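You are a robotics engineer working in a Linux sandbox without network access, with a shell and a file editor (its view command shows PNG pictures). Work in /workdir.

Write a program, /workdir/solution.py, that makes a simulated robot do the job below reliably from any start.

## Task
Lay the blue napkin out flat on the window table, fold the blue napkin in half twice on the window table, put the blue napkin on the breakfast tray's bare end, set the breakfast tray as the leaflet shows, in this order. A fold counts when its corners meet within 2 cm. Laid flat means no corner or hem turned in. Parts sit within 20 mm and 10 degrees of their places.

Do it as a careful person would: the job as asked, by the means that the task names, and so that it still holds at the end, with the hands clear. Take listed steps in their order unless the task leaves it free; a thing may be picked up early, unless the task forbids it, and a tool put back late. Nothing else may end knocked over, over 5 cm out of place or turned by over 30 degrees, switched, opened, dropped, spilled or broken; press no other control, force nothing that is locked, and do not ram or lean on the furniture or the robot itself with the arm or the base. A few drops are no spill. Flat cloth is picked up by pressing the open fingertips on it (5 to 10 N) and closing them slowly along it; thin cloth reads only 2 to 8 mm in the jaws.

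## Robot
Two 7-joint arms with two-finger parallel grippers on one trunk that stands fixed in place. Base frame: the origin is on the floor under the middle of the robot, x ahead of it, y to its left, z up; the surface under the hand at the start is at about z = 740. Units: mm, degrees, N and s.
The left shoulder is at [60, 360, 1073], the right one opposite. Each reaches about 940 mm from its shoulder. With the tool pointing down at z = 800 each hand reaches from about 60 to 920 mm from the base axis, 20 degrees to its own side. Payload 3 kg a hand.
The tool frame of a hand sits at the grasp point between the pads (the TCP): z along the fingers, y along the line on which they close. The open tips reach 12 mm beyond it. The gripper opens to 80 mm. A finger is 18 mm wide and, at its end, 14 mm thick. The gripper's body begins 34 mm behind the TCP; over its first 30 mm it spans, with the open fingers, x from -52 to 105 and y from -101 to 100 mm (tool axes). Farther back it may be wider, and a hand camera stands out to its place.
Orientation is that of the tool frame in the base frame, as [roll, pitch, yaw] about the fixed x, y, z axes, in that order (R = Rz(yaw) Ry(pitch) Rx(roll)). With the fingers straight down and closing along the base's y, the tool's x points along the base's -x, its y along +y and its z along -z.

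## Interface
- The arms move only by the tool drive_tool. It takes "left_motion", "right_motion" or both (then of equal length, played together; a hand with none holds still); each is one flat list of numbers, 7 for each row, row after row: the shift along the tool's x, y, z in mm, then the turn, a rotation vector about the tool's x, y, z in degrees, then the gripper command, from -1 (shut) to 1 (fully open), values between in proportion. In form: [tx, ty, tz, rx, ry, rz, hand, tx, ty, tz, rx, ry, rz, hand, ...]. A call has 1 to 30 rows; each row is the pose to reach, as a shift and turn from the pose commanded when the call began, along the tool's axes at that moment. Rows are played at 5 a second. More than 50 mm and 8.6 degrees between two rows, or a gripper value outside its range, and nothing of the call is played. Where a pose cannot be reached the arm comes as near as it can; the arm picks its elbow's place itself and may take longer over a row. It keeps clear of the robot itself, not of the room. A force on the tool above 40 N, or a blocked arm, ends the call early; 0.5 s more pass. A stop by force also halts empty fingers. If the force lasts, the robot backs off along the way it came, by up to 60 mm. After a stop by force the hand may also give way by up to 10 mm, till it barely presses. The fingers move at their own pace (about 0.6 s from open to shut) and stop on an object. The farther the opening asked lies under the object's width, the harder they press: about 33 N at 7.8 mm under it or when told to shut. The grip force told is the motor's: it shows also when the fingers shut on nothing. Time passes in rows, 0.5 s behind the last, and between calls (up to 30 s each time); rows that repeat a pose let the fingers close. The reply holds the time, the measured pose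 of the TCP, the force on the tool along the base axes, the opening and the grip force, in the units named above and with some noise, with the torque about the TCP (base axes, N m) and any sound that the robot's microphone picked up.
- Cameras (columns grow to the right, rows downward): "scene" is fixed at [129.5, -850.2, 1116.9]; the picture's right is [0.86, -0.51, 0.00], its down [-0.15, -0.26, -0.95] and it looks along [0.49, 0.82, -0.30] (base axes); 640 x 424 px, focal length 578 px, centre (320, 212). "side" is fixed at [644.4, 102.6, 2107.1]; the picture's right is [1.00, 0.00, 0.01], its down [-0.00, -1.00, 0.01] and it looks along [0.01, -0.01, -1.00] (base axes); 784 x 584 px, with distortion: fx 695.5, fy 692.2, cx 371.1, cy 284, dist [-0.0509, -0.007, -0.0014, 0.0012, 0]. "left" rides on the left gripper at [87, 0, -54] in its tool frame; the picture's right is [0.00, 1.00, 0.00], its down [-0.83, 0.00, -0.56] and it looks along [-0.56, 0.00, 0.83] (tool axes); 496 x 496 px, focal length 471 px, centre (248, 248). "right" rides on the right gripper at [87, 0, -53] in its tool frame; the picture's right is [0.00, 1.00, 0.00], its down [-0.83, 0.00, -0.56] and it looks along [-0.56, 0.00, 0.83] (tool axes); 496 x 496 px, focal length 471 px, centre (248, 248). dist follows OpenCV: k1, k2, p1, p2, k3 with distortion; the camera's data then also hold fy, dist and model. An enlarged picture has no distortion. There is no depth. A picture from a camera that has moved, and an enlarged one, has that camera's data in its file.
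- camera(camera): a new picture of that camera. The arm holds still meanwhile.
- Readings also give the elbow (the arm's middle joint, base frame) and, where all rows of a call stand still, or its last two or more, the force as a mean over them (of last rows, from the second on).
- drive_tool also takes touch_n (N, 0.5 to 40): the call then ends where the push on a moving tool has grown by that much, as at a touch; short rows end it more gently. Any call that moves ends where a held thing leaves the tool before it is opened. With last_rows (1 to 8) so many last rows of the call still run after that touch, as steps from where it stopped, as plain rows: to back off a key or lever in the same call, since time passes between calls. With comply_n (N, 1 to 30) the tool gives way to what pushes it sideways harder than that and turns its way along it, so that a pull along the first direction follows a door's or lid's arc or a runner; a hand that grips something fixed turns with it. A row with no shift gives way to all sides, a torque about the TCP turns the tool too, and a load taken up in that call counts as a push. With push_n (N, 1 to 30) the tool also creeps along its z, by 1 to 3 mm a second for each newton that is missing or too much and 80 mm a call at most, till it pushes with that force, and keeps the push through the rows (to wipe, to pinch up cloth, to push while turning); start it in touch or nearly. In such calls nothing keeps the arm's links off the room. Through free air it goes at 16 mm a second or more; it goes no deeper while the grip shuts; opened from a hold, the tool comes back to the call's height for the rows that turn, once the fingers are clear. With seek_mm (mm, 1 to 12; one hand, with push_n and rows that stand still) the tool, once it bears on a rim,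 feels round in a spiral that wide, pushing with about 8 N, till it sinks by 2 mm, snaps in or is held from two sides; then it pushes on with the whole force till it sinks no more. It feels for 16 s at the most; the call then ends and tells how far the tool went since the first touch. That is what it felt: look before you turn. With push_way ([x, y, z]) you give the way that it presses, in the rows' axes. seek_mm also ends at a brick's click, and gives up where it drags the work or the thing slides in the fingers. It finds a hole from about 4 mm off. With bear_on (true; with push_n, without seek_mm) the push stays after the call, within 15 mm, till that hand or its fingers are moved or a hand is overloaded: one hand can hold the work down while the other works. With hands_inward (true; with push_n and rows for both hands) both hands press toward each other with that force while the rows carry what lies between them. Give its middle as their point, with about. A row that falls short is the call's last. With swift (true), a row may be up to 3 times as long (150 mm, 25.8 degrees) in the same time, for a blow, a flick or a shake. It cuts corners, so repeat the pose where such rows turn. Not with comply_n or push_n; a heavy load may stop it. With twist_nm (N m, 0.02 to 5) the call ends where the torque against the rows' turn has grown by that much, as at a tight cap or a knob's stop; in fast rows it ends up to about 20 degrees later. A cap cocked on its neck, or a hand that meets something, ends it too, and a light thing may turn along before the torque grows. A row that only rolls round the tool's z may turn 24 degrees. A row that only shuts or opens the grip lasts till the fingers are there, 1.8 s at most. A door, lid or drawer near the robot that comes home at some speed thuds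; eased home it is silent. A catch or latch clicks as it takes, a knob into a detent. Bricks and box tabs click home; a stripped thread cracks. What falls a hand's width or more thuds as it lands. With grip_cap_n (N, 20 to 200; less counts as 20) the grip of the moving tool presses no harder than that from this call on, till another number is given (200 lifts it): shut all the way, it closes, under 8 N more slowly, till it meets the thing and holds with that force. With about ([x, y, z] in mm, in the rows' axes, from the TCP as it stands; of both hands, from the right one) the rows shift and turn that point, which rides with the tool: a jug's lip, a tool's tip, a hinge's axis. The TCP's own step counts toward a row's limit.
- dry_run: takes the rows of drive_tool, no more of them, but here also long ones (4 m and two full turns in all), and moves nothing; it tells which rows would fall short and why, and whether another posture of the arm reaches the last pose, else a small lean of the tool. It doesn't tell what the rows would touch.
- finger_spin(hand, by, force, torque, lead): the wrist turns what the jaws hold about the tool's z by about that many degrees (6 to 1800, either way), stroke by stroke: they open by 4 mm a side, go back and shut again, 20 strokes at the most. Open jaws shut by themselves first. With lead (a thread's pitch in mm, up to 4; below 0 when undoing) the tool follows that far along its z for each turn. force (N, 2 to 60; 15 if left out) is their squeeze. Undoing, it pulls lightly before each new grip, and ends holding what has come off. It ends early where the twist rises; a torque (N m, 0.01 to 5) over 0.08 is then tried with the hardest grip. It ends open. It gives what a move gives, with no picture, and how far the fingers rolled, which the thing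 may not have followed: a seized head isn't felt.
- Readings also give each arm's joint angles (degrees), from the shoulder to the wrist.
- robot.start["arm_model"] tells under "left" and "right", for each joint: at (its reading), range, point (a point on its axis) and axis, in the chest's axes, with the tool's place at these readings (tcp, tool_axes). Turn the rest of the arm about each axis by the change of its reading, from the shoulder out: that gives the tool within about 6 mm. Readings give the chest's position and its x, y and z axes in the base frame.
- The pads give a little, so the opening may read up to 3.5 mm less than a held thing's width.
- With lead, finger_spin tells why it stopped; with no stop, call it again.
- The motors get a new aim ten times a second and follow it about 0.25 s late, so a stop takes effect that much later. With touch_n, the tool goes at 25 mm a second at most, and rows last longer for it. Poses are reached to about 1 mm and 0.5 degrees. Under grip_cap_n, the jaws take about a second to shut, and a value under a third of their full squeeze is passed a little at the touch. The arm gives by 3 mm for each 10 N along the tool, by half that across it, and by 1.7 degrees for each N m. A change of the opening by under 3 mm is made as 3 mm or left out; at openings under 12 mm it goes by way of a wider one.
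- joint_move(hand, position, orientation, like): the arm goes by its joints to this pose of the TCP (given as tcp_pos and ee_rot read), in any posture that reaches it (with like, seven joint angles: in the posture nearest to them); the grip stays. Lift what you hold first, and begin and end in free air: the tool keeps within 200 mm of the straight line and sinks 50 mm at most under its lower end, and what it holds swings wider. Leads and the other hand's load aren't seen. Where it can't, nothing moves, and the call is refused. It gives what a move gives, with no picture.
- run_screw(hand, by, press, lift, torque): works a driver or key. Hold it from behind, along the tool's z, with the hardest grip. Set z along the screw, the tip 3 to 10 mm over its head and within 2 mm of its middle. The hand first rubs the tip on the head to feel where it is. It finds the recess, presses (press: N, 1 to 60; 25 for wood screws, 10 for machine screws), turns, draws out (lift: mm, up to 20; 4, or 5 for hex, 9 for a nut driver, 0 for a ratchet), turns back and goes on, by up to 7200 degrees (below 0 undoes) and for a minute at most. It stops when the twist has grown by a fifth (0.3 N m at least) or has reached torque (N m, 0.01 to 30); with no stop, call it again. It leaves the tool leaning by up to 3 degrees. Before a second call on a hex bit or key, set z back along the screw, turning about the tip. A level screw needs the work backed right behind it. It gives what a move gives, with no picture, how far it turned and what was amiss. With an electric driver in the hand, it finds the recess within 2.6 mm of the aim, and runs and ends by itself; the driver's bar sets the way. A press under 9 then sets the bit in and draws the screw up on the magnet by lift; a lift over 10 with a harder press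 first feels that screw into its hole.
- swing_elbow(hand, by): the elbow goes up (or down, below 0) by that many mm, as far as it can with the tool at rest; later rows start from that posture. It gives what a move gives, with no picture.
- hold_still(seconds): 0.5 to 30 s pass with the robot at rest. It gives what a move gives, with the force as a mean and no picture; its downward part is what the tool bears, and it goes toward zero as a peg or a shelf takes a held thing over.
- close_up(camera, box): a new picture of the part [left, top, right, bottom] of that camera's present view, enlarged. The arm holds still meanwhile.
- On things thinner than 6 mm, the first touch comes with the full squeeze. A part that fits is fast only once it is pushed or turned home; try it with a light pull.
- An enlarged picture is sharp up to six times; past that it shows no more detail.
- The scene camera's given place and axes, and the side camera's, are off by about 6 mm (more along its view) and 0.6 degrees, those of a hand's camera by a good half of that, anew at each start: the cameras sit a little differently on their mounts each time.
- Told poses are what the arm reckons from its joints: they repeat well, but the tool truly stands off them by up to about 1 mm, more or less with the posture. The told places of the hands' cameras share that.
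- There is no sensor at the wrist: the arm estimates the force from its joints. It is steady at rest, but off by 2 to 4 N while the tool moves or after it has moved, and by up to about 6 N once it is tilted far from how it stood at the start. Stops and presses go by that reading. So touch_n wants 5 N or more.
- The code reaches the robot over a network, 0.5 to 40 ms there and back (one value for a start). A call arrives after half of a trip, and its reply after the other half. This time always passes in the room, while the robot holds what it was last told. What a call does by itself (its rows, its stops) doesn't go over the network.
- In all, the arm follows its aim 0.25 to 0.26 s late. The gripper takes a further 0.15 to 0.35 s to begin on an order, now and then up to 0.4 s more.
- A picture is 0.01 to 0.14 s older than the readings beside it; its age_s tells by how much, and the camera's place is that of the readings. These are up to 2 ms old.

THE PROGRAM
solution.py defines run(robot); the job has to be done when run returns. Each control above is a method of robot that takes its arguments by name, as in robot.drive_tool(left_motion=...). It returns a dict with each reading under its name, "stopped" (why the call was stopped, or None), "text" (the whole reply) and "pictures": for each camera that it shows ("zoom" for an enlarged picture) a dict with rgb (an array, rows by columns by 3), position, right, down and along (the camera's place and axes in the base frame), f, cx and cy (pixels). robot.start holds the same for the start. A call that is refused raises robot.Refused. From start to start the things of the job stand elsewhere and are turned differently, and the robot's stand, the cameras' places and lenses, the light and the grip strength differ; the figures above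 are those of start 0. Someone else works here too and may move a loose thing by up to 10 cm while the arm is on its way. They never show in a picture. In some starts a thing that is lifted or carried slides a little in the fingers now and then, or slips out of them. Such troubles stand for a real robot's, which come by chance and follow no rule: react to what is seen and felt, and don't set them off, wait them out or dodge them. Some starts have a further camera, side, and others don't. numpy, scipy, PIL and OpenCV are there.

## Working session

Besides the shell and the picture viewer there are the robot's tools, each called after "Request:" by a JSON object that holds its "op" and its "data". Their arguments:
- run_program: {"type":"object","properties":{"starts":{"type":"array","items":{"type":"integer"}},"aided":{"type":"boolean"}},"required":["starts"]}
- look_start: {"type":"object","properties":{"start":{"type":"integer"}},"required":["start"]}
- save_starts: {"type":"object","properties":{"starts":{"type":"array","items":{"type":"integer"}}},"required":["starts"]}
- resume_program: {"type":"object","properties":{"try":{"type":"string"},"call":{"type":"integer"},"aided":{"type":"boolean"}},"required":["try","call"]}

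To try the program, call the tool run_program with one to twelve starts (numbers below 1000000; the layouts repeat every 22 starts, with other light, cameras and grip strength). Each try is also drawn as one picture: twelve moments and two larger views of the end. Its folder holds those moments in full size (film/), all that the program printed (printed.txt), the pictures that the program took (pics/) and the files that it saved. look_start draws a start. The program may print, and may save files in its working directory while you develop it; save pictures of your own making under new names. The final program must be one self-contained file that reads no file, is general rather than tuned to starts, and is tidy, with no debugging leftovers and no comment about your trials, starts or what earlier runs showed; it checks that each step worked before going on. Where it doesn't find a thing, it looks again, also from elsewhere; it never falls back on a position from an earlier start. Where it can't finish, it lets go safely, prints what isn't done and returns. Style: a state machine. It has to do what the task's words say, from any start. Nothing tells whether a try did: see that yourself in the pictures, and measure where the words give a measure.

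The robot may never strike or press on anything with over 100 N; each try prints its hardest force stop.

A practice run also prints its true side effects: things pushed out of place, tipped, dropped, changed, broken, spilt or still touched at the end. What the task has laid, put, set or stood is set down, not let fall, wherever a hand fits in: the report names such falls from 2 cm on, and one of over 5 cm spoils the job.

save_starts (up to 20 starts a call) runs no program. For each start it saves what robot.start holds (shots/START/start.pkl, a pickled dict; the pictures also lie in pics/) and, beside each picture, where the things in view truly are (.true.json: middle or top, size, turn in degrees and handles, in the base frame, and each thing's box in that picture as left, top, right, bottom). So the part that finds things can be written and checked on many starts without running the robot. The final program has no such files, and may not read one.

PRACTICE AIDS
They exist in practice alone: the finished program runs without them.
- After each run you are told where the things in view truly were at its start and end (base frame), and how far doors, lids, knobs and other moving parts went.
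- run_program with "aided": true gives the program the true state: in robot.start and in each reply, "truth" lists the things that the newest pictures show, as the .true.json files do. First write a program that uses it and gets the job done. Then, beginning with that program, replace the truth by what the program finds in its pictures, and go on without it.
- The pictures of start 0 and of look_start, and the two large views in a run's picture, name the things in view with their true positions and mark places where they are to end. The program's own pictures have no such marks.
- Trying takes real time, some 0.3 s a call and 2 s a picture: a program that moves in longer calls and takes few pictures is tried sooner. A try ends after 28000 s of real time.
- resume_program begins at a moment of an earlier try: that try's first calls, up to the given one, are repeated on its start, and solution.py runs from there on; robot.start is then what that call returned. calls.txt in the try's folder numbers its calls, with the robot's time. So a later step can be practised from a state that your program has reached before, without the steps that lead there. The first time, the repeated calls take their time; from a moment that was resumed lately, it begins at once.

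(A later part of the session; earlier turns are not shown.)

```bash
cd /workdir && cat src/d_parts.py src/e_table.py
```

```text
# ---------------------------------------------------------------- seeing the crockery

class Shape:
    """A round thing. `profile` is its outside as (radius, height) from foot to top, `arcs` its
    sharp edges as (radius, height, degrees in sight, weight), `sides` the heights between which its
    outline shows and `paints` its colours as (radius, height, colour)."""

    def __init__(self, name, profile, arcs, sides, paints):
        self.name, self.paints = name, paints
        self.profile = np.array(profile, float)
        self.radius, self.height = self.profile.max(0)
        self.level = max(h for r, h in profile if r == self.radius)
        self.arcs = np.array([(r, h, np.radians(a)) for r, h, span, count in arcs
                              for a in np.linspace(-span / 2, span / 2, count, endpoint=False)]).reshape(-1, 3)
        self.sides = []
        for (r0, h0), (r1, h1) in zip(profile, profile[1:]):
            if sides[0] <= h0 and h1 <= sides[1]:
                count = int(np.hypot(r1 - r0, h1 - h0) / 4.5) + 1
                self.sides += [(r0 + (r1 - r0) * t, h0 + (h1 - h0) * t, *unit(vec(h1 - h0, r0 - r1)), sign)
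                               for t in (np.arange(count) + 0.5) / count for sign in (-1, 1)]
        self.sides = np.array(self.sides).reshape(-1, 5)

    def standing(self, xy, floor):
        return Thing(self, (xy[0], xy[1], floor + self.level, 0, 0))

    def match(self, view, states, blur):
        """Scores states (the middle of the widest level and the tilt vector, one a row) against a picture."""
        tilt = np.radians(np.hypot(states[:, 3], states[:, 4]))[:, None]
        up = np.c_[units(states[:, 3:]) * np.sin(tilt), np.cos(tilt)][:, None]
        foot = states[:, None, :3] - up * self.level
        camera = view.origin - foot
        above = (camera * up).sum(-1)
        front = units(camera - up * above[..., None])
        away, side = (camera * front).sum(-1), np.cross(up, front)

        def outward(angle):
            return front * np.cos(angle)[..., None] + side * np.sin(angle)[..., None]

        def point(r, h, angle):
            return foot + outward(angle) * np.reshape(r, (-1, 1)) + up * np.reshape(h, (-1, 1))

        r, h, angle = self.arcs.T
        on_arcs = point(r, h, angle)
        arc_normals = np.cross(on_arcs - view.origin, outward(angle + np.pi / 2))
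        r, h, out, rise, sign = self.sides.T
        cosine = (out * r + rise * (h - above)) / (out * away)
        angle = sign * np.arccos(np.clip(cosine, -1, 1))
        side_normals = (outward(angle) * out[:, None] + up * rise[:, None]) * (np.abs(cosine) < 1)[..., None]
        edges = view.edge_match(np.hstack([on_arcs, point(r, h, angle)]), np.hstack([arc_normals, side_normals]), blur)
        around = np.linspace(0, 2 * np.pi, 10, endpoint=False)
        colours = np.mean([view.colour_match(point(r, h, around), colour) for r, h, colour in self.paints], 0)
        return edges * (0.1 + 0.9 * ramp(colours, 0.1, 0.7))

    def fit(self, view, start, play=4.0, sink=7.0, tilting=14.0):
        """The thing near the state `start`: about `play` mm aside, `sink` mm higher or lower.
        It keeps the tilt of that state unless another fits clearly better."""
        start = np.array(start, float)
        scale, ray = view.scale(start[:3]), unit(start[:3] - view.origin)
        aside = unit(np.cross(ray, view.axes[1]))
        steps = np.zeros((5, 5))
        steps[:3, :3] = aside * play, np.cross(ray, aside) * play, ray * sink * 0.7
        steps[3:, 3:] = np.eye(2) * tilting

        def settle(state, steps, count):
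            for blur, share in ((round(1.0 * scale, 1), 1.0), (round(0.5 * scale, 1), 0.6), (0.6, 0.2)):
                def score(states):
                    astray = (np.maximum(0, np.abs(states[:, 2] - start[2]) - sink)
                              + np.maximum(0, np.hypot(*(states[:, 3:] - start[3:]).T) - 2.5 * tilting))
                    return self.match(view, states, blur) - 0.03 * astray

                narrowed = steps * np.where(np.arange(len(steps)) < 2, share ** 2, share)[:, None]
                state, best = climb(score, state, narrowed, count=count)
            return Thing(self, state, best)

        found = plain = settle(start, steps[:3], 80)
        if tilting and len(self.arcs) and plain.score < 0.62:
            for state in (plain.state, start):
                tilted = settle(state, steps, 200)
                if tilted.score > max(found.score, plain.score + 0.05):
                    found = tilted
        return found

    def search(self, view, low, high, floor, **limits):
        """The likeliest fits among what stands on about the level `floor` in the given area."""
        grid = np.mgrid[low[0]:high[0]:4.0, low[1]:high[1]:4.0].reshape(2, -1).T
        states = np.c_[grid, np.tile((floor + self.level, 0, 0), (len(grid), 1))]
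        colour = self.paints[-1][2]
        tinted = lookup(cv2.blur(view.colours[colour], (9, 9)), view.pixels(states[None, :, :3]))[0] > 0.3
        states, found = states[tinted], []
        if len(states):
            states = states[np.argsort(-self.match(view, states, round(2 * view.scale(states.mean(0)[:3]))))]
        while len(states) and len(found) < 3:
            found.append(self.fit(view, states[0], **limits))
            states = states[np.hypot(*(states[:, :2] - states[0, :2]).T) > 30]
        return [thing for thing in found if thing.score > 0.25]


class Thing:
    """A shape at a place."""

    def __init__(self, shape, state, score=1.0):
        self.shape, self.state, self.score = shape, np.array(state, float), score
        self.place, self.tilt = self.state[:3], self.state[3:]
        self.axes = Pose.swing(-self.tilt)
        self.up = self.axes[:, 2]

    def at_height(self, h):
        return self.place + self.up * (h - self.shape.level)

    def points(self):
        local = np.vstack([ring((0, 0), r, h - self.shape.level) for r, h in self.shape.profile])
        return self.place + local @ self.axes.T

    def gap(self, points):
        """The distance from the nearest of the points to the cylinder around the thing."""
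        local = (points - self.at_height(self.shape.height / 2)) @ self.axes
        wide, high = np.hypot(local[:, 0], local[:, 1]) - self.shape.radius, np.abs(local[:, 2]) - self.shape.height / 2
        return float((np.hypot(np.maximum(wide, 0), np.maximum(high, 0)) + np.minimum(np.maximum(wide, high), 0)).min())


EGG_PROFILE = [(21 * np.cos(a), 23 + (31 if a > 0 else 23) * np.sin(a)) for a in np.radians(np.arange(-90, 91, 6))]
BOWL = Shape("bowl", [(28, 0), (28, 8), (42, 19), (47.5, 31), (52.5, 61)],
             [(52.5, 61, 360, 48), (49.2, 61, 360, 48)], (31, 61), [(51.3, 61, "blue"), (35, 61, "white")])
CUP = Shape("egg cup", [(21, 0), (21, 3), (11, 8), (11, 14), (21, 26), (24, 42)],
            [(24, 42, 360, 30), (21, 42, 360, 36), (21, 1.5, 150, 14)], (26, 42), [(22.5, 42, "white"), (13, 42, "white")])
EGG = Shape("egg", EGG_PROFILE, [], (5, 52), [(16, 23, "brown"), (8, 30, "brown")])
POT = Shape("butter pot", [(25, 0), (25, 40)],
            [(24.8, 39.5, 360, 28), (20.3, 40, 360, 42), (25, 0, 150, 10)], (0, 40), [(12, 40, "yellow"), (22.7, 40, "yellow")])
LID = Shape("lid", [(19, 0), (19, 6), (26, 6), (26, 9), (6.5, 15), (8.5, 18), (8.5, 27), (5, 30)],
            [(26.2, 9, 360, 42), (8.5, 27, 360, 20), (5, 30, 360, 12)], (18, 27), [(21, 10, "yellow"), (13, 13, "yellow")])
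BIG_MAT, SMALL_MAT = (Shape("mat", [(r, 0), (r, 1)], [(r, 0.5, 360, 48)], (0, 0),
                            [(r + 6, 0, "red"), (r - 6, 0, "cork")]) for r in (40, 27.5))


def tell_apart(choices):
    """One fit or none from each list, so that no two share a place and the sum of scores is highest."""
    def worth(things):
        crowded = any(norm(a.place[:2] - b.place[:2]) < 0.6 * (a.shape.radius + b.shape.radius)
                      for a, b in itertools.combinations(things, 2))
        return -1 if crowded else sum(thing.score for thing in things)

    picks = ([thing for thing in pick if thing] for pick in itertools.product(*(fits + [None] for fits in choices)))
    return {thing.shape: thing for thing in max(picks, key=worth)}


class Tray:
    """The tray's rim as a rectangle; `along` runs from its bare end to the mats."""

    FLOOR, RIM = TABLE + 7, TABLE + 20

    def __init__(self, view):
        top = TopView(view, (450, -100), (1050, 850), self.RIM, cell=2.0)
        red = (cv2.blur(top.sample(view.colours["red"]), (3, 3)) > 0.5) & top.seen
        dim = top.sample(view.channels[..., 0])
        lit = cv2.morphologyEx((dim > np.percentile(dim[top.seen], 90) - 0.45).astype(np.uint8), cv2.MORPH_CLOSE, disc(2))
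        mask = largest_patch(cv2.morphologyEx((red & (lit == 0)).astype(np.uint8), cv2.MORPH_OPEN, disc(1)))
        if mask.sum() < 4000:
            raise Setback("the tray is not in sight")
        corners = cv2.boxPoints(cv2.minAreaRect(top.xy[mask].astype(np.float32))).astype(float)
        short, long = sorted((corners[1] - corners[0], corners[2] - corners[1]), key=norm)
        self.centre, self.length, self.width = corners.mean(0), norm(long), norm(short)
        self.along = unit(long) * np.sign(long[0])
        self.low, self.high = corners.min(0), corners.max(0)

    def point(self, local):
        return self.centre + self.along * local[0] + across(self.along) * local[1]

    def local(self, xy):
        return vec((xy - self.centre) @ self.along, (xy - self.centre) @ across(self.along))

    def covers(self, xy):
        return bool((np.abs(self.local(xy[:2])) < (self.length / 2, self.width / 2)).all())

    def rim_gap(self, points):
        """The distance from the nearest of the points to the rim."""
        local = (points[:, :2] - self.centre) @ np.array([self.along, across(self.along)]).T
        outside = (np.abs(local) - (self.length / 2, self.width / 2)).max(1)
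        return float(np.hypot(np.maximum(0, np.abs(outside + 6) - 6), np.maximum(0, points[:, 2] - self.RIM)).min())


# ---------------------------------------------------------------- the workplace

class Workplace:
    """What is known of the table: its front edge, the tray with its mats, and the crockery."""

    BOARD = 22.0

    def __init__(self, arms):
        self.arms = arms
        self.tray = None
        self.mats = {}
        self.things = {}
        self.edge = self.middle = self.far = None

    def lookout(self, hand):
        """Where a hand waits out of the way, with its side of the table in view."""
        if self.tray is None:
            return Pose((450, 330 * SIDE[hand], 1150))
        return Pose((490, self.tray.centre[1] - 10, 1100) if hand == "left" else (470, self.middle - 320, 1120))

    def rise(self, *hands):
        """Lifts the hands to where they can swing freely."""
        poses = {hand: self.arms.pose(hand) for hand in hands}
        routes = {hand: [pose.placed(at(pose.p, TABLE + 230))] for hand, pose in poses.items() if pose.p[2] < TABLE + 220}
        if routes:
            self.arms.move(routes)

    def approach(self, goals, opening):
        """Takes empty hands to their goals by a way above everything on the table; one after the
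        other where they would be in each other's way."""
        arms = self.arms

        def route(hand):
            here, goal = arms.pose(hand), goals[hand]
            safe = TABLE + 115 if norm((goal.p - here.p)[:2]) > 40 else 0
            return [here.raised(max(0, safe - here.p[2])), goal.raised(max(0, safe - goal.p[2])), goal]

        def astray():
            return [hand for hand in goals if norm(arms.pose(hand).p - goals[hand].p) > 12
                    or norm(arms.pose(hand).axes - goals[hand].axes) > 0.2 or abs(arms.opening[hand] - opening) > 1]

        self.rise(*filter(arms.twisted, goals))
        for hand in filter(arms.twisted, reversed(HANDS)):
            if hand in goals:
                arms.swing(hand, goals[hand] if goals[hand].p[2] > TABLE + 230 else self.lookout(hand))
        routes = {hand: route(hand) for hand in astray()}
        if len(routes) == 2 and all(map(arms.apart, *arms.rows_along(routes, 220, 0).values())):
            arms.move(routes, opening=dict.fromkeys(routes, opening))
        for _ in range(2):
            for hand in sorted(astray(), key=lambda hand: SIDE[hand] * (arms.pose(hand).p[1] - goals[hand].p[1])):
                arms.move({hand: route(hand)}, opening={hand: opening})

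    def withdraw(self, *hands, **poses):
        self.approach({hand: poses.get(hand) or self.lookout(hand) for hand in hands}, 80)

    def clearance(self, pose, openings, obstacles, load=None):
        """The least distance from a hand at any of the openings, and from what it carries, to the things around."""
        body = pose.carry(HAND_BODY)
        points = np.vstack([body] + [pose.carry(finger(opening, side)) for opening in openings for side in (-1, 1)])
        floor = np.where(body[:, 0] < self.edge - 12, 0, TABLE + np.where(body[:, 1] < self.middle - 165, self.BOARD, 8))
        room = min((body[:, 2] - floor).min(), self.far + 10 - points[:, 0].max(), self.tray.rim_gap(points))
        if load:
            points = np.vstack([points, load.points()])
        return min([room] + [thing.gap(points) for thing in obstacles])

    def floor(self, xy):
        return Tray.FLOOR if self.tray.covers(xy) else TABLE

    @property
    def lane(self):
        """The middle of the free part of the table between the crockery and the tray."""
        crockery = max([self.middle - 185] + [thing.place[1] + thing.shape.radius for thing in self.others()])
        return min((crockery + self.tray.low[1]) / 2, self.middle + 25)

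    def see_tray(self):
        view = self.arms.look("left")
        tray = Tray(view)
        if not (300 < tray.length < 430 and 200 < tray.width < 300):
            raise Setback("the tray is not wholly in sight")
        self.tray = tray
        return view

    def see_edge(self, view):
        """The table's front edge: where the dark floor gives way to the underside of the light top."""
        top = TopView(view, (380, self.tray.low[1] - 100), (self.tray.low[0] - 8, self.tray.high[1]), TABLE - 30)
        light = np.median(top.sample(view.channels[..., 0]), 1)
        rise = (light[8:] - light[:-8]) * top.seen.mean(1).round()[:-8]
        self.edge = float(top.xy[np.argmax(rise) + 4, 0, 0])
        self.middle, self.far = self.tray.low[1] - 200, self.tray.high[0] + 35

    def mat_area(self):
        return np.vstack([at(self.tray.point((x, y)), z) for x, y, z in block((-5, 200), (-135, 135), (TABLE, TABLE + 80))])

    def see_mats(self):
        """The leaflet puts the bowl on the big mat, the egg cup on the small mat at the tray's end
        and the butter pot on the other."""
        view = self.arms.look("left", self.mat_area())
        big, small = ([mat for mat in shape.search(view, self.tray.low, self.tray.high, Tray.FLOOR, sink=0.5, tilting=0)
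                       if mat.score > 0.42] for shape in (BIG_MAT, SMALL_MAT))
        if len(big) < 1 or len(small) < 2:
            raise Setback("the mats are not all in sight")
        inner, outer = sorted((self.tray.local(mat.place[:2]) for mat in small[:2]), key=lambda local: local[0])
        self.mats = {BOWL: self.tray.local(big[0].place[:2]), CUP: outer, POT: inner}

    def see_crockery(self, hand, low, high, shapes):
        """Looks for the shapes in an area; gives those that are found."""
        view = self.arms.look(hand, block((low[0], high[0]), (low[1], high[1]), (TABLE, TABLE + 50)))
        choices = []
        for shape in shapes:
            known = self.things.get(shape)
            again = known and shape.fit(view, known.state, play=3)
            still_there = again and again.score > max(0.45, min(known.score, 0.7) - 0.12)
            choices.append([again] if still_there else shape.search(view, low, high, TABLE + 6))
        found = tell_apart(choices)
        self.things.update(found)
        log('crockery', *[show(t) for t in found.values()]) #D
        return found

    def board_area(self):
        return vec(self.edge, self.middle - 530), vec(self.far - 20, self.middle - 110)

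    def others(self, *shapes):
        return [thing for shape, thing in self.things.items() if shape not in shapes]


# ---------------------------------------------------------------- handling the crockery

Grip = namedtuple("Grip", "height radius wall opening width force")
GRIPS = {
    BOWL: Grip(height=52, radius=49.4, wall=9, opening=36, width=3.5, force=200),
    CUP: Grip(height=41, radius=0, wall=0, opening=68, width=48, force=200),
    EGG: Grip(height=30, radius=0, wall=0, opening=62, width=42, force=20),
    POT: Grip(height=35, radius=0, wall=0, opening=70, width=50, force=200),
    LID: Grip(height=29, radius=0, wall=0, opening=38, width=17, force=200),
}
SEATS = {EGG: (CUP, 19.0), LID: (POT, 34.0)}


class Hold:
    """A thing and the pose of the hand that has it."""

    def __init__(self, pose, thing):
        self.pose, self.thing = pose, thing

    def thing_at(self, pose):
        turn = pose.axes @ self.pose.axes.T
        return Thing(self.thing.shape, (*(pose.p + turn @ (self.thing.place - self.pose.p)), *slope(turn @ self.thing.up)))

    def pose_for(self, goal, yaw_change):
        """The pose that makes the thing stand like `goal`."""
        turn = goal.axes @ spin(yaw_change) @ self.thing.axes.T
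        return Pose.from_axes(goal.place + turn @ (self.pose.p - self.thing.place), turn @ self.pose.axes,
                              self.pose.yaw + yaw_change)


class Handler:
    """Picks up, carries and sets down crockery with one hand."""

    HOVER = 55.0

    def __init__(self, hand, workplace):
        self.hand, self.place, self.arms = hand, workplace, workplace.arms

    def move(self, *route, **options):
        return self.arms.move({self.hand: route}, **options)

    def clearance(self, pose, opening, obstacles, load=None):
        body = pose.carry(HAND_BODY)
        points = np.vstack([body] + [pose.carry(finger(opening, side)) for side in (-1, 1)])
        room = min(body[:, 2].min() - Tray.RIM, points[:, 2].min() - TABLE, self.place.far - points[:, 0].max() + 10)
        if load:
            points = np.vstack([points, load.points()])
        return min([room] + [thing.gap(points) for thing in obstacles])

    def awkwardness(self, pose, shape, obstacles):
        """Infinite for a pose out of reach; large where the hand comes near to something."""
        arms, hand = self.arms, self.hand
        if not (arms.reachable(hand, pose) and arms.reachable(hand, pose.raised(self.HOVER))):
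            return np.inf
        room = self.clearance(pose, GRIPS[shape].opening, obstacles)
        roll = abs(pose.yaw - arms.bearing(hand, pose.p) + 20 * SIDE[hand])
        return max(0, 14 - room) ** 2 / 14 + 0.1 * norm(pose.lean) + 0.01 * roll

    def grasps(self, thing):
        grip, bearing = GRIPS[thing.shape], self.arms.bearing(self.hand, thing.place)
        for yaw in 15.0 * (round(bearing / 15) - SIDE[self.hand] * np.arange(-7, 13)):
            forward = heading(yaw) * np.sign(heading(yaw) @ heading(bearing))
            for slant, side in itertools.product((0, 7, 14, 20, 27), (-1, 1) if grip.radius else (0,)):
                radial = heading(yaw + 90) * side
                local = Pose(at(radial * grip.radius, grip.height - thing.shape.level), yaw, forward * slant - radial * grip.wall)
                yield Pose.from_axes(thing.place + thing.axes @ local.p, thing.axes @ local.axes, yaw)

    def setting(self, hold, goal, yaw_changes=(0, -30, 30, -60, 60, -100, 100, -150, 150)):
        """The best pose in which to set the held thing down like `goal`, and its cost."""
        shape = goal.shape
        obstacles = self.place.others(shape, SEATS.get(shape, (None,))[0])
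        poses = [(hold.pose_for(goal, change), change) for change in yaw_changes]
        return min(((self.awkwardness(pose, shape, obstacles) + 0.01 * abs(change), pose) for pose, change in poses),
                   key=lambda choice: choice[0])

    def plan(self, thing, goal, near=None):
        """The grasp that serves best for both ends of the way, or None."""
        obstacles = self.place.others(thing.shape, SEATS.get(thing.shape, (None,))[0] if norm(thing.place - goal.place) < 20 else None)
        choices = [(self.awkwardness(pose, thing.shape, obstacles) + (0.05 * abs(pose.yaw - near.yaw) if near else 0), pose)
                   for pose in self.grasps(thing)]
        best, least = None, 40.0
        for cost, pose in sorted(choices, key=lambda choice: choice[0]):
            if cost < least:
                cost += self.setting(Hold(pose, thing), goal)[0]
                if cost < least:
                    best, least = pose, cost
        log('plan', self.hand, best and I([*best.p, best.yaw, *best.lean]), round(least, 1)) #D
        return best

    def see(self, view, thing):
        """The thing in a close picture, at its expected place or moved."""
        shape = thing.shape
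        fits = [shape.fit(view, thing.state, play=5, sink=12)]
        if fits[0].score < 0.55:
            floor = np.clip(thing.at_height(0)[2], TABLE + 6, None)
            fits += shape.search(view, thing.place[:2] - 110, thing.place[:2] + 110, floor)
        fits = [fit for fit in fits if all(norm(fit.place - other.place) > 22 for other in self.place.others(shape))]
        best = max(fits, key=lambda fit: fit.score, default=None)
        log('see', show(best)) #D
        if best is None or best.score < 0.4:
            del self.place.things[shape]
            raise Setback(f"the {shape.name} is not where it was")
        self.place.things[shape] = best
        return best

    def pick(self, shape, goal):
        arms, hand, grip = self.arms, self.hand, GRIPS[shape]
        thing, grasp = self.place.things[shape], None
        for _ in range(4):
            aimed, grasp = grasp, self.plan(thing, goal, grasp)
            if grasp is None:
                raise Setback(f"there is no room to grasp the {shape.name}")
            if aimed and norm(aimed.p - grasp.p) < 14 and norm(aimed.axes - grasp.axes) < 0.3:
                break
            hover, here = grasp.moved(thing.up * self.HOVER), arms.pose(hand)
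            safe = max(TABLE + 115, hover.p[2] + 10)
            self.move(here.raised(max(0, safe - here.p[2])), hover.raised(safe - hover.p[2]), hover, opening={hand: 80})
            thing = self.see(arms.look(hand), thing)
        self.move(grasp.moved(thing.up * 42), opening={hand: grip.opening}, dwell=1, grip_cap_n=grip.force)
        if self.move(grasp, ease=0, touch_n=9) and norm(arms.pose(hand).p - grasp.p) > 4:
            self.move(arms.pose(hand).moved(thing.up * self.HOVER))
            raise Setback(f"the fingers met something at the {shape.name}")
        arms.grip([hand], [grip.width + 6, 0, 0])
        log('grasped', shape.name) #D
        if not self.has(shape):
            self.let_go(shape)
            raise Setback(f"the {shape.name} was missed")
        lateral = arms.pose(hand).axes[:, 1]
        shift = 0 if grip.radius else lateral * ((arms.pose(hand).p - thing.at_height(grip.height)) @ lateral)
        return Hold(arms.pose(hand), Thing(shape, (*(thing.place + shift), *thing.tilt)))

    def has(self, shape):
        width = GRIPS[shape].width
        return max(0.6, width - 7) < self.arms.width(self.hand) < width + 5

    def let_go(self, shape):
        arms, grip = self.arms, GRIPS[shape]
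        arms.grip([self.hand], [grip.width + 4, grip.width + 4, grip.opening])
        self.move(arms.pose(self.hand).raised(self.HOVER), speed=120, grip_cap_n=200)

    def check(self, shape):
        if not self.has(shape):
            self.place.things.pop(shape, None)
            raise Setback(f"the {shape.name} has slipped out")

    def carry(self, hold, goal, rise):
        """Brings the thing to `rise` mm over its goal, as low as the things between allow."""
        shape, start = goal.shape, hold.pose
        end = self.setting(hold, goal)[1]
        for level in TABLE + np.arange(36, 150, 12):
            lifted = start.raised(max(16, level - hold.thing.points()[:, 2].min()))
            over = end.raised(max(rise, level - goal.at_height(0)[2]))
            way = [lifted.toward(over, t) for t in np.linspace(0.08, 0.92, 20)]
            if min(self.clearance(pose, GRIPS[shape].width, self.place.others(shape), hold.thing_at(pose)) for pose in way) > 11:
                break
        log('carry level', level) #D
        self.move(lifted, over, speed=150, ease=2)
        self.check(shape)

    def see_held(self, view, hold):
        """The hold as the picture shows it, in case the thing has slid down or swung in the fingers."""
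        pose = self.arms.pose(self.hand)
        expected = hold.thing_at(pose)
        states = []
        for slide, swing in itertools.product(np.arange(-2, 12.1, 0.5), range(-24, 25, 2)):
            turn = Rotation.from_rotvec(pose.axes[:, 1] * swing, degrees=True).as_matrix()
            states.append((*(pose.p + turn @ (expected.place - pose.p - vec(0, 0, slide))), *slope(turn @ expected.up)))
        states = np.array(states)
        scores = expected.shape.match(view, states, 3.0)
        near = (np.hypot(*(states[:, 3:] - expected.tilt).T) < 5) & (np.abs(states[:, 2] - expected.place[2]) < 2.1)
        seen = Thing(expected.shape, states[np.argmax(scores)], scores.max())
        log('held', show(seen), 'expected', show(expected), round(scores[near].max(), 2)) #D
        return Hold(pose, seen if seen.score > max(0.4, scores[near].max() + 0.12) else expected)

    def put(self, hold, goal, support=None):
        arms, hand, shape = self.arms, self.hand, goal.shape
        self.carry(hold, goal, 48 if support else 25)
        view = arms.look(hand)
        hold = self.see_held(view, hold)
        if support:
            view.hide(hold.thing.points())
            goal = self.seat(shape, self.see(view, support))
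        end = self.setting(hold, goal, (0, -15, 15, -30, 30))[1]
        self.move(end.raised(25 if support else 15), end.raised(12), speed=80)
        self.check(shape)
        self.move(end.raised(-2), speed=10, ease=0, touch_n=6)
        log('down', shape.name, round(arms.pose(hand).p[2] - end.p[2], 1)) #D
        self.place.things[shape] = hold.thing_at(arms.pose(hand))
        self.let_go(shape)
        log('put', show(self.place.things[shape])) #D

    @staticmethod
    def seat(shape, support):
        return Thing(shape, (*support.at_height(SEATS[shape][1] + shape.level), *support.tilt))
```

```bash
cd /workdir && cat src/f_drape.py
```

```text
# ---------------------------------------------------------------- handling the napkin

class Pair:
    """Both hands as they hold the napkin, to be moved as one."""

    def __init__(self, arms, slack):
        self.poses = {hand: arms.pose(hand) for hand in HANDS}
        left, right = (self.poses[hand].p for hand in HANDS)
        self.middle, self.span = (left + right) / 2, norm(left - right) - slack
        self.angle = 90 + wrap(azimuth(left - right) - 90)

    def station(self, middle, angle=90.0, lean=0.0):
        """Their poses about a new middle, with the line between them turned to `angle`."""
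        spread = heading(angle) * min(16.0, max(0.0, 270 - self.span) / 4)
        return {hand: Pose(middle + at(heading(angle) * SIDE[hand] * self.span / 2, 0), pose.yaw + angle - self.angle,
                           vec(lean, 0) - SIDE[hand] * spread) for hand, pose in self.poses.items()}

    def swing(self, height, middle, angle=90.0, lean=0.0):
        """The stations that rise to `height` over the table and then lead to that middle and angle."""
        start = at(self.middle, TABLE + height)
        return [self.station(start + (middle - start) * t, self.angle + (angle - self.angle) * t, lean * t)
                for t in np.linspace(0, 1, 7)]


class Clamp:
    """One hand or both as they hold the napkin's near hem by its faces, the cameras outward. The
    fingers point well to the outside of the forearm, so that the wrist turns over the same way each time."""

    OVERHANG = 27.0

    def __init__(self, place, hands, width):
        self.half = (width / 2 - 15) * (len(hands) - 1)
        play = 0.35 * max(0.0, CLOTH - width)
        self.origin = vec(place.edge, place.lane - np.clip(place.lane, -play, play), TABLE)
        forearms = {hand: place.arms.bearing(hand, self.point(-220, SIDE[hand] * self.half)) for hand in hands}
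        self.inward = {hand: np.clip(-SIDE[hand] * forearms[hand] - 28, -17, 6 * (0 < self.half < 100)) for hand in hands}

    def point(self, x, y):
        return self.origin[:2] + (x, y)

    def station(self, x, z, tilt, outward=0.0):
        """Their poses `x` from the table's edge and `z` over its top, the fingers tilted ahead by `tilt`."""
        poses = {}
        for hand, inward in self.inward.items():
            upright = Pose((0, 0, 0), -90 * SIDE[hand], (0, SIDE[hand] * (outward - inward)))
            p = self.origin + (x - abs(inward) / 8, SIDE[hand] * self.half, z)
            poses[hand] = Pose.from_axes(p, Pose.swing((tilt, 0)) @ upright.axes, upright.yaw)
        return poses


class Draper:
    """Pinches, lays out, folds and carries the napkin."""

    PRESS = 8.0
    JAWS, INSET = 48.0, 11.0

    def __init__(self, workplace):
        self.place, self.arms = workplace, workplace.arms

    def point(self, x, y, z):
        """A point given from the table's front edge, the middle of its free part and its top."""
        return vec(self.place.edge + x, self.place.lane + y, TABLE + z)

    def look(self, hand):
        """A picture with the crockery left out."""
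        view = self.arms.look(hand)
        for thing in self.place.others():
            view.hide(thing.place + (1.25 if thing.shape is BOWL else 1.1) * (thing.points() - thing.place))
        return view

    def outline(self, hand, z=TABLE + 1):
        place, view = self.place, self.look(hand)
        outline = Outline(view, (place.edge - 3, place.middle - 270), (place.far + 30, place.tray.high[1] + 20), z)
        keep(outline, view) #D
        return outline

    def overview(self):
        """The napkin's outline, seen from over the free part of the table or else from over the tray."""
        self.place.withdraw(*HANDS, left=Pose(self.point(15, 10, 380)))
        try:
            outline = self.outline("left")
            if not self.place.tray.covers(outline.points.mean(0)):
                return outline
        except Setback:
            pass
        return self.tray_view()

    def tray_view(self):
        self.place.withdraw(*HANDS)
        return self.outline("left", Tray.FLOOR + 3)

    def watch(self):
        """The right hand's view of what trails from the left hand."""
        self.place.withdraw("right", right=Pose(self.point(15, -30, 360)))
        return self.outline("right")

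    def stances(self, hand, point, closing, opening, turn=0.0):
        """The poses, best first and with their costs, in which level fingertips close along `closing`
        at the point, and from which the hand can still turn by `turn` degrees."""
        arms, place, found = self.arms, self.place, []
        bearing = arms.bearing(hand, point)
        for yaw, slant in itertools.product(azimuth(closing) + np.arange(-450, 451, 180), np.arange(-40, 41, 4)):
            pose = Pose(at(point, place.floor(point) + 15), yaw, heading(yaw) * slant)
            pressed = pose.moved(6 * pose.axes[:, 2])
            if arms.reachable(hand, pressed) and all(arms.can_roll(hand, Pose(pose.p, yaw + turn + play)) for play in (-15, 15)):
                room = place.clearance(pose, np.linspace(0, opening, 3), place.others())
                if room > 4:
                    roll = abs(yaw + turn / 2 - bearing + 45 * SIDE[hand])
                    found.append((max(0, 14 - room) ** 2 / 14 + 0.005 * slant ** 2 + 0.01 * roll, pose))
        return sorted(found, key=lambda choice: choice[0])

    def best_pair(self, lefts, rights):
        """The cheapest of the stances of both hands that keep clear of each other, or None."""
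        for (_, left), (_, right) in sorted(itertools.product(lefts, rights), key=lambda pair: pair[0][0] + pair[1][0]):
            if self.arms.apart(left, right):
                return {"left": left, "right": right}
        return None

    def touch_down(self, poses, opening, force):
        arms = self.arms
        self.place.approach({hand: pose.raised(50) for hand, pose in poses.items()}, opening)
        arms.move({hand: [pose] for hand, pose in poses.items()}, speed=150)
        if any(norm(arms.pose(hand).p - pose.p) > 9 for hand, pose in poses.items()):
            raise Setback("a hand has not come down on the napkin")
        for rows in (4, 3):
            arms.grip(list(poses), [opening] * rows, push_n=force)
            if min(arms.force(hand)[2] for hand in poses) > force - 2:
                break

    def pinch(self, poses, opening, toward=None, force=PRESS):
        """Presses the open fingertips on the cloth and shuts them; with `toward`, the finger on that
        side stays where it is. Tells whether all the hands hold cloth."""
        arms = self.arms
        self.touch_down(poses, opening, force)
        widths = np.linspace(opening, 0, 5)[1:]
        shifts = {hand: at(toward[hand], 0) if toward else np.zeros(3) for hand in poses}
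        rows = {hand: [arms.pose(hand).moved(shifts[hand] * (opening - width) / 2) for width in widths] for hand in poses}
        arms.play(rows, {hand: list(widths) for hand in poses}, push_n=force)
        arms.move({hand: [arms.pose(hand).raised(25)] for hand in poses}, speed=120, ease=0)
        log('pinched', opening, hands(), cloth()) #D
        return self.holds(*poses)

    def holds(self, *hands):
        return all(self.arms.opening[hand] == 0 and self.arms.width(hand) > 0.6 for hand in hands)

    def carry(self, stations, speed=200.0, ease=1, dwell=0):
        """Takes the napkin through the stations, each a pose for every hand that holds it."""
        arms, hands = self.arms, list(stations[0])
        rows = arms.rows_along({hand: [station[hand] for station in stations] for hand in hands}, speed, ease)
        rows = {hand: poses + poses[-1:] * dwell for hand, poses in rows.items()}
        for _ in range(3):
            stop = arms.play(rows, {hand: [0] * len(rows[hand]) for hand in hands})
            if not self.holds(*hands):
                raise Setback("the napkin has slipped out")
            if not stop:
                return
            reached = np.argmin([norm(pose.p - arms.pose(hands[0]).p) for pose in rows[hands[0]]])
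            rows = {hand: poses[reached:] for hand, poses in rows.items()}
        raise Setback(f"the napkin has not come along: {stop}")

    def let_go(self, *hands, opening=40):
        self.arms.grip(hands, [opening / 2, opening])
        self.arms.move({hand: [self.arms.pose(hand).raised(60)] for hand in hands})

    def put_down(self):
        """Lays down whatever the hands still hold, on the free part of the table."""
        arms, holder = self.arms, next((hand for hand in HANDS if self.holds(hand)), None)
        if holder is None:
            return
        here = arms.pose(holder)
        if here.p[2] < TABLE + 60 and here.p[0] > self.place.edge + 20:
            self.let_go(*HANDS)
            return
        arms.grip([OTHER[holder]], [40])
        self.place.withdraw(OTHER[holder])
        route = [Pose(self.point(310, 50 * SIDE[holder], 45), -30 * SIDE[holder])]
        if here.p[0] < self.place.edge + 200:
            route = [here.placed(at(here.p, TABLE + 420)), Pose(self.point(40, 0, 400), route[0].yaw)] + route
        arms.move({holder: route})
        self.let_go(holder)

    def pinch_point(self, spot):
        return spot.point + spot.inward * (self.INSET + self.JAWS / 2)

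    def pinch_rim(self, hand, spots, turn=0.0):
        """Pinches the rim at the first of the spots that the hand can get at; gives that spot,
        or None after a miss."""
        other = self.arms.pose(OTHER[hand])
        for spot in spots:
            for _, pose in self.stances(hand, self.pinch_point(spot), spot.inward, self.JAWS, turn):
                if self.arms.apart(pose, other):
                    return spot if self.pinch({hand: pose}, self.JAWS, {hand: spot.inward}) else None
        raise Setback("no place on the napkin's rim can be pinched")

    def draw_out(self, twist):
        """Hangs the napkin from the left hand and draws it over the table's edge, so that a corner trails."""
        self.place.withdraw("right")
        here = self.arms.pose("left")
        route = [here.raised(100), Pose(self.point(95, 0, 470), (here.yaw + twist - 90) / 2, (15, -10)),
                 Pose(self.point(-75, -20, 455), twist - 90), Pose(self.point(-75, -20, 290), twist - 90),
                 Pose(self.point(135, 0, 270), twist - 70), Pose(self.point(326, 215, 135), -40, (10, -25))]
        self.carry([{"left": pose} for pose in route[:2]], ease=2)
        self.carry([{"left": pose} for pose in route[2:]])

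    def trailing_tip(self, outline):
        """The point of the outline farthest from the left hand, and its distance."""
        held = self.arms.pose("left").p
        offsets = outline.points - held[:2]
        tip = outline.points[np.argmax(np.hypot(*offsets.T) * (offsets @ vec(0.6, 0.8) < 0))]
        return tip, norm(at(tip, TABLE) - held)

    def side_spots(self, outline, tip):
        """Spots on the hems that run from the trailing corner, those farthest up first."""
        held = self.arms.pose("left").p[:2]
        right_side, choices = -across(unit(held - tip)), []
        for hem in outline.hems():
            start, end = sorted((hem.left, hem.right), key=lambda point: norm(point - tip))
            along = unit(end - start)
            if norm(start - tip) < 35:
                choices += [(reach + 40 * (along @ right_side > 0), Spot(start + along * reach + hem.inward * 10, -along))
                            for reach in np.arange(hem.length - 5, 85, -30)]
        rim = outline.rim[outline.sure]
        for point in rim[np.abs(np.hypot(*(rim - tip).T) - 75) < 0.7]:
            aside, inward = (point - tip) @ right_side, outline.spot(point, 18).inward
            back = across(inward) * np.sign(across(inward) @ (tip - point))
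            choices.append((abs(aside) + 15 * (aside > 0), Spot(point + inward * 11 - back * 33, back)))
        return [spot for _, spot in sorted(choices, key=lambda choice: -choice[0]) if spot.point[0] > self.place.edge + 20]

    def open_up(self):
        """Draws the napkin over the table's edge with both hands and lets go with the right, so that
        a neighbour of the corner in the left hand trails."""
        arms, pair = self.arms, Pair(self.arms, slack=8)
        self.carry(pair.swing(130, self.point(60, 0, 310)), ease=2, dwell=1)
        end = pair.station(self.point(296, 0, 75), lean=15)
        self.carry([pair.station(self.point(x, 0, z)) for x, z in ((-45, 300), (-45, 80), (110, 75))] + [end], 180)
        log('opened', hands(), cloth()) #D
        arms.grip(["right"], [20, 40])
        left = Pose(end["left"].p + vec(5, 20, 35), end["left"].yaw, (10, -28))
        arms.move({"right": [arms.pose("right").raised(70)], "left": [left]})

    def neighbour_spots(self, outline):
        """The tips that may be corners next to the one in the left hand, the likeliest first."""
        held = self.arms.pose("left").p
        tips = [(abs(norm(at(tip.point, TABLE) - held) - 285), tip) for tip in outline.tips()
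                if tip.point[0] < held[0] - 110 and outline.wedge(tip.point)[0] < 130]
        log('neighbours', [(I(t.point), round(norm(at(t.point, TABLE) - held))) for _, t in tips]) #D
        return [tip for miss, tip in sorted(tips, key=lambda choice: choice[0]) if miss < 60]

    def take_hem(self, outline, hem):
        """Pinches both ends of the near or the far hem, at a corner along its diagonal if that can be
        done; tells whether the hands can get at them."""
        along, choices, inward = unit(hem.left - hem.right), {hand: [] for hand in HANDS}, {}
        shares = (1.0, 0.5, 0.0) if hem.length > 280 else (0.4, 0.0)
        for (hand, end), share in itertools.product(zip(HANDS, (hem.left, hem.right)), shares):
            slant = share * np.clip((180 - outline.wedge(end)[0]) / 90, 0, 1)
            spot = Spot(end - along * SIDE[hand] * 13 * (1 - slant), unit(hem.inward - along * SIDE[hand] * slant))
            for cost, pose in self.stances(hand, self.pinch_point(spot), spot.inward, self.JAWS, wrap(90 - azimuth(along))):
                choices[hand].append((cost + 4 * (1 - share), pose))
                inward[pose] = spot.inward
        poses = self.best_pair(*choices.values())
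        if poses and not self.pinch(poses, self.JAWS, {hand: inward[pose] for hand, pose in poses.items()}):
            raise Setback("the pinch has missed the napkin")
        return bool(poses)

    def hang(self, middle, lean):
        """Lifts the napkin with both hands and draws them apart till the hem between them is all but taut."""
        arms, pair, pulls = self.arms, Pair(self.arms, slack=14), []
        self.carry(pair.swing(130, middle, lean=lean), ease=2)
        while pair.span < CLOTH - 30 and not (len(pulls) > 1 and pulls[-1] - min(pulls) > 2.5):
            pair.span += 10
            self.carry([pair.station(middle, lean=lean)], ease=0, dwell=2)
            pulls.append((arms.force("right")[1] - arms.force("left")[1]) / 2)
        pair.span -= 8
        log('taut', round(pair.span), np.round(pulls, 1), hands(), cloth()) #D
        return pair

    def lay_away(self):
        """Draws the napkin by its far hem over the table's edge and lays it down."""
        pair = self.hang(self.point(110, 0, 345), 0)
        self.carry([pair.station(self.point(x, 0, z)) for x, z in ((-55, 335), (-55, 170), (125, 100), (303, 28))], speed=170)
        log('laid away', hands(), cloth()) #D
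        self.let_go(*HANDS)

    def lay_toward(self):
        """Lays the napkin from the far side, and leaves the held hem hanging over the table's edge."""
        pair = self.hang(self.point(200, 0, 345), 15)
        self.carry([pair.station(self.point(x, 0, z), lean=lean) for x, z, lean in
                    ((346, 330, 38), (341, 295, 38), (91, 55, 10), (-19, 28, 0))], speed=150)
        log('laid toward', hands(), cloth()) #D
        self.let_go(*HANDS)

    def slide(self, hem):
        """Presses on the napkin near its far hem and draws it from the table's edge to the middle."""
        arms, place, choices, ways = self.arms, self.place, {hand: [] for hand in HANDS}, {}
        along, middle = unit(hem.left - hem.right), (hem.left + hem.right) / 2
        for hand, depth, angle in itertools.product(HANDS, (50, 80, 110), range(0, 180, 20)):
            aside = SIDE[hand] * min(hem.length / 2 - 12, 120)
            goal = self.point(CLOTH + 17 - depth, aside, 0)
            way = at(goal[:2] - middle - along * aside - hem.inward * depth, 0)
            for cost, pose in self.stances(hand, goal, heading(angle), 0)[:3]:
                if all(place.clearance(pose.moved(-way * t), [0], place.others()) > 5 for t in (0.3, 0.6, 1)):
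                    choices[hand].append((cost + depth / 15, pose))
                    ways[pose] = way
        ends = self.best_pair(*choices.values())
        if ends is None:
            raise Setback("the hands cannot get at the napkin's far hem")
        log('slide', [I([*(p.p - ways[p]), p.yaw, *p.lean]) for p in ends.values()]) #D
        self.touch_down({hand: end.moved(-ways[end]) for hand, end in ends.items()}, 0, 10)
        count = int(max(norm(ways[end]) for end in ends.values()) / 14) + 1
        rows = {hand: [arms.pose(hand).moved(ways[end] * (i + 1) / count) for i in range(count)] for hand, end in ends.items()}
        arms.play(rows, dict.fromkeys(HANDS, [0] * count), push_n=10)
        log('slid', hands(), cloth()) #D
        arms.move({hand: [arms.pose(hand).raised(50)] for hand in HANDS})

    def smooth(self, sheet, index):
        """One hand holds the near hem down while the other strokes along it, out over a corner that is turned over."""
        arms, corner = self.arms, sheet.corners[index]
        hand = "left" if corner[1] > sheet.centre[1] else "right"
        anchor, outward = OTHER[hand], across(sheet.along) * SIDE[hand]
        end, length = corner + sheet.along * 20 - outward * 4, 1.5 * sheet.cuts[index] + 35
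        way = at(outward * length, 0)
        stances = {hand: [(cost, pose.moved(-way)) for cost, pose in self.stances(hand, end, sheet.along, 0)],
                   anchor: self.stances(anchor, end - outward * (CLOTH - 20), sheet.along, 0)}
        poses = self.best_pair(stances["left"], stances["right"])
        if poses is None:
            raise Setback("the hands cannot get at the napkin's corner")
        self.touch_down(poses, 0, 4)
        arms.grip([anchor], [0] * 5, push_n=16, bear_on=True)
        here = arms.pose(hand)
        arms.play({hand: [here.moved(way * t) for t in np.linspace(0, 1, 13)[1:]]}, {hand: [0] * 12}, push_n=4)
        log('stroked', hands(), cloth()) #D
        for lifted in (hand, anchor):
            arms.move({lifted: [arms.pose(lifted).raised(50)]})

    def shove(self, sheet, spots, goal, angle):
        """Presses fingertips on the napkin, at `spots` given in its own axes from its middle, then slides
        the middle to `goal` and turns it by `angle`. A single hand does so with open jaws."""
        arms, place, opening, ease = self.arms, self.place, 80 * (len(spots) == 1), 1 + abs(angle) / 90

        def course(hand, end, count):
            return [Pose(at(goal + (sheet.centre - goal) * (1 - t) ** ease + spin(angle * t)[:2, :2] @ (spots[hand] @ sheet.axes), end.p[2]),
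                         end.yaw - angle * (1 - t), end.lean) for t in np.linspace(0, 1, count)]

        def feasible(hand, end):
            return all(arms.reachable(hand, pose.moved(6 * pose.axes[:, 2])) and place.clearance(pose, [opening], place.others()) > 4
                       for pose in course(hand, end, 4)[:-1])

        choices = []
        for hand, spot in spots.items():
            point = goal + spin(angle)[:2, :2] @ (spot @ sheet.axes)
            stances = [stance for way in range(0, 180, 90 if opening else 30)
                       for stance in self.stances(hand, point, heading(way), opening, -angle)[::1 if opening else 2]]
            choices.append([(cost, course(hand, end, 4)) for cost, end in stances if feasible(hand, end)])
        for choice in sorted(itertools.product(*choices), key=lambda choice: sum(cost for cost, _ in choice)):
            courses = dict(zip(spots, (poses for _, poses in choice)))
            if opening or all(map(arms.apart, *courses.values())):
                break
        else:
            raise Setback("the hands cannot get at the napkin")
        log('shove', [I([*c[0].p, c[0].yaw, *c[0].lean]) for c in courses.values()]) #D
        self.touch_down({hand: poses[0] for hand, poses in courses.items()}, opening, self.PRESS)
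        count = 2 + int(max(abs(angle) / 6.5, *(norm(poses[-1].p - poses[0].p) / 11 for poses in courses.values())))
        rows = {hand: [pose.moved(arms.pose(hand).p - poses[0].p) for pose in course(hand, poses[-1], count + 1)[1:]]
                for hand, poses in courses.items()}
        arms.play(rows, dict.fromkeys(spots, [opening] * count), push_n=self.PRESS)
        log('shoved', hands(), cloth()) #D
        arms.move({hand: [arms.pose(hand).raised(50)] for hand in spots})

    def turn(self, sheet):
        """Turns the strip till its length points away from the robot."""
        spots = {"left": vec(-55, 90), "right": vec(55, -125)}
        self.shove(sheet, spots, self.point(185, 0, 0)[:2], -90 - azimuth(sheet.along))

    def turn_round(self, sheet):
        """Turns the folded napkin till its last fold, which is stiff enough to carry it by, faces the robot."""
        goal = vec(self.place.edge + 128, sheet.centre[1])
        self.shove(sheet, {"left": vec(0, 0)}, goal, 180 - azimuth(sheet.along))

    def clamp(self, sheet, hands):
        """Slides the near hem out over the table's edge, scoops it up with the lower fingers and takes it
        by its faces: at its ends with two hands, at its middle with one."""
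        arms, (length, width) = self.arms, sheet.size
        near = Clamp.OVERHANG + 27 - length / 2
        if width > 250:
            spots = {hand: vec(near, SIDE[hand] * 110) for hand in HANDS}
        else:
            spots = {"left": vec(85, 57), "right": vec(near, -57)} if length > 250 else {"left": vec(near, 0)}
        clamp = Clamp(self.place, hands, width)
        self.shove(sheet, spots, clamp.point(length / 2 - Clamp.OVERHANG, 0), -azimuth(sheet.along))

        def route(*stops):
            return {hand: [clamp.station(*stop)[hand] for stop in stops] for hand in hands}

        self.place.rise(*hands)
        for hand, pose in clamp.station(-20, 210, 80).items():
            arms.swing(hand, pose.moved(vec(0, SIDE[hand] * max(0, 125 - clamp.half) * (len(hands) - 1), 0)), level=True)
        arms.move(route((-55, 90, 85), (-55, -12, 85)), opening=dict.fromkeys(hands, 44))
        if arms.move(route((-17, -12, 85)), speed=100) or arms.move(
                route((-20, 0, 85), (-25, 12, 85), (-27, 23, 85), (-26, 27, 85), (-17, 24, 85)), speed=50, ease=0):
            raise Setback("a hand has met something at the table's edge")
        widths = np.array([44, 36, 27, 18, 9, 0, 0])
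        arms.play(route(*((-17, 2 + width / 2, 85) for width in widths[:-1])), dict.fromkeys(hands, widths[1:]))
        log('clamped', globals()['hands'](), cloth()) #D
        if not self.holds(*hands):
            raise Setback("the jaws have missed the hem")
        return clamp

    def unclamp(self, *hands):
        """Lifts the upper fingers off the hem and draws the lower ones out from under it."""
        arms, poses = self.arms, {hand: self.arms.pose(hand) for hand in hands}
        upward = {hand: pose.axes[:, 1] * np.sign(pose.axes[2, 1]) for hand, pose in poses.items()}
        arms.play({hand: [poses[hand].moved(upward[hand] * rise) for rise in (0, 4, 8, 10)] for hand in hands},
                  dict.fromkeys(hands, [14, 20, 20, 20]))
        lean = poses[hands[0]].lean[0]
        back, rise = vec(-np.sign(lean), 0, 0), vec(0, 0, 1)
        shifts = (36 * back + 40 * np.cos(np.radians(abs(lean) + 20)) * rise, 50 * back + 80 * rise)
        arms.move({hand: [arms.pose(hand).moved(shift) for shift in shifts] for hand in hands}, speed=120)

    def see_corner(self, hand, expected):
        """Where the hems of the lying layer meet, near the robot on that hand's side."""
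        view, outward = self.look(hand), vec(-1, SIDE[hand])
        middle = expected - 20 * outward
        outline = Outline(view, (self.place.edge - 1, middle[1] - 65), middle + 65, TABLE + 1)
        keep(outline, view) #D
        tip = outline.points[np.argmax(outline.points @ outward)]
        rim, corner = (tip - outline.rim[outline.sure]) * outward, np.zeros(2)
        for axis in (0, 1, 0):
            hem = rim[(np.abs(rim[:, 1 - axis] - 28) < 22) & (np.abs(rim[:, axis]) < 0.3 * rim[:, 1 - axis] + 8)]
            if len(hem) > 20:
                corner[axis] = np.polyval(np.polyfit(hem[:, 1 - axis], hem[:, axis], 1), corner[1 - axis])
        log('corner', hand, I(tip - corner * outward), 'tip', I(tip), 'expected', I(expected)) #D
        return tip - corner * outward

    def fold(self, sheet):
        """Lifts the napkin by its near hem, draws it over the table's edge till half of it lies on the
        table, and brings the held corners back onto the lying ones."""
        clamp = self.clamp(sheet, HANDS)
        self.carry([clamp.station(*stop) for stop in ((-10, 40, 75), (20, 150, 50, 7), (30, 220, 28, 7), (40, 345, 0))], ease=2)
        self.carry([clamp.station(x, z, 0) for x, z in ((-55, 335), (-55, 170), (100, 130), (297, 97))], 170)
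        log('dragged', hands(), cloth()) #D
        self.carry([clamp.station(205, 135, 0), clamp.station(105, 85, -18)], 110)
        log('over', hands(), cloth()) #D
        corners = [self.see_corner(hand, clamp.point(23, SIDE[hand] * sheet.size[1] / 2)) - clamp.point(0, 0) for hand in HANDS]
        aside = vec(0, np.mean(corners, 0)[1], 0)
        self.carry([{hand: clamp.station(min(corner[0] + 7, 52), 22, 50)[hand].moved(aside) for hand, corner in zip(HANDS, corners)}], 90)
        log('back', hands(), cloth()) #D
        self.unclamp(*HANDS)

    def shift(self, sheet, goal):
        """Carries the folded napkin by its near hem and lays it on the tray with its middle at `goal`."""
        clamp = self.clamp(sheet, ["left"])
        self.carry([clamp.station(*stop) for stop in ((-10, 35, 75), (30, 120, 50, 12), (70, 180, 25, 12), (100, 200, 10))], 120)
        near = at(goal - vec(sheet.size[0] / 2, 0), Tray.FLOOR) - clamp.origin
        stations = [{"left": clamp.station(*stop)["left"].moved(near)}
                    for stop in ((215, 185, 10), (160, 138, 10), (88, 82, 20), (18, 24, 35))]
        self.carry(stations[:1], 150, dwell=2)
        self.carry(stations[1:], 100)
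        log('shift laid', hands(), cloth()) #D
        self.unclamp("left")
```

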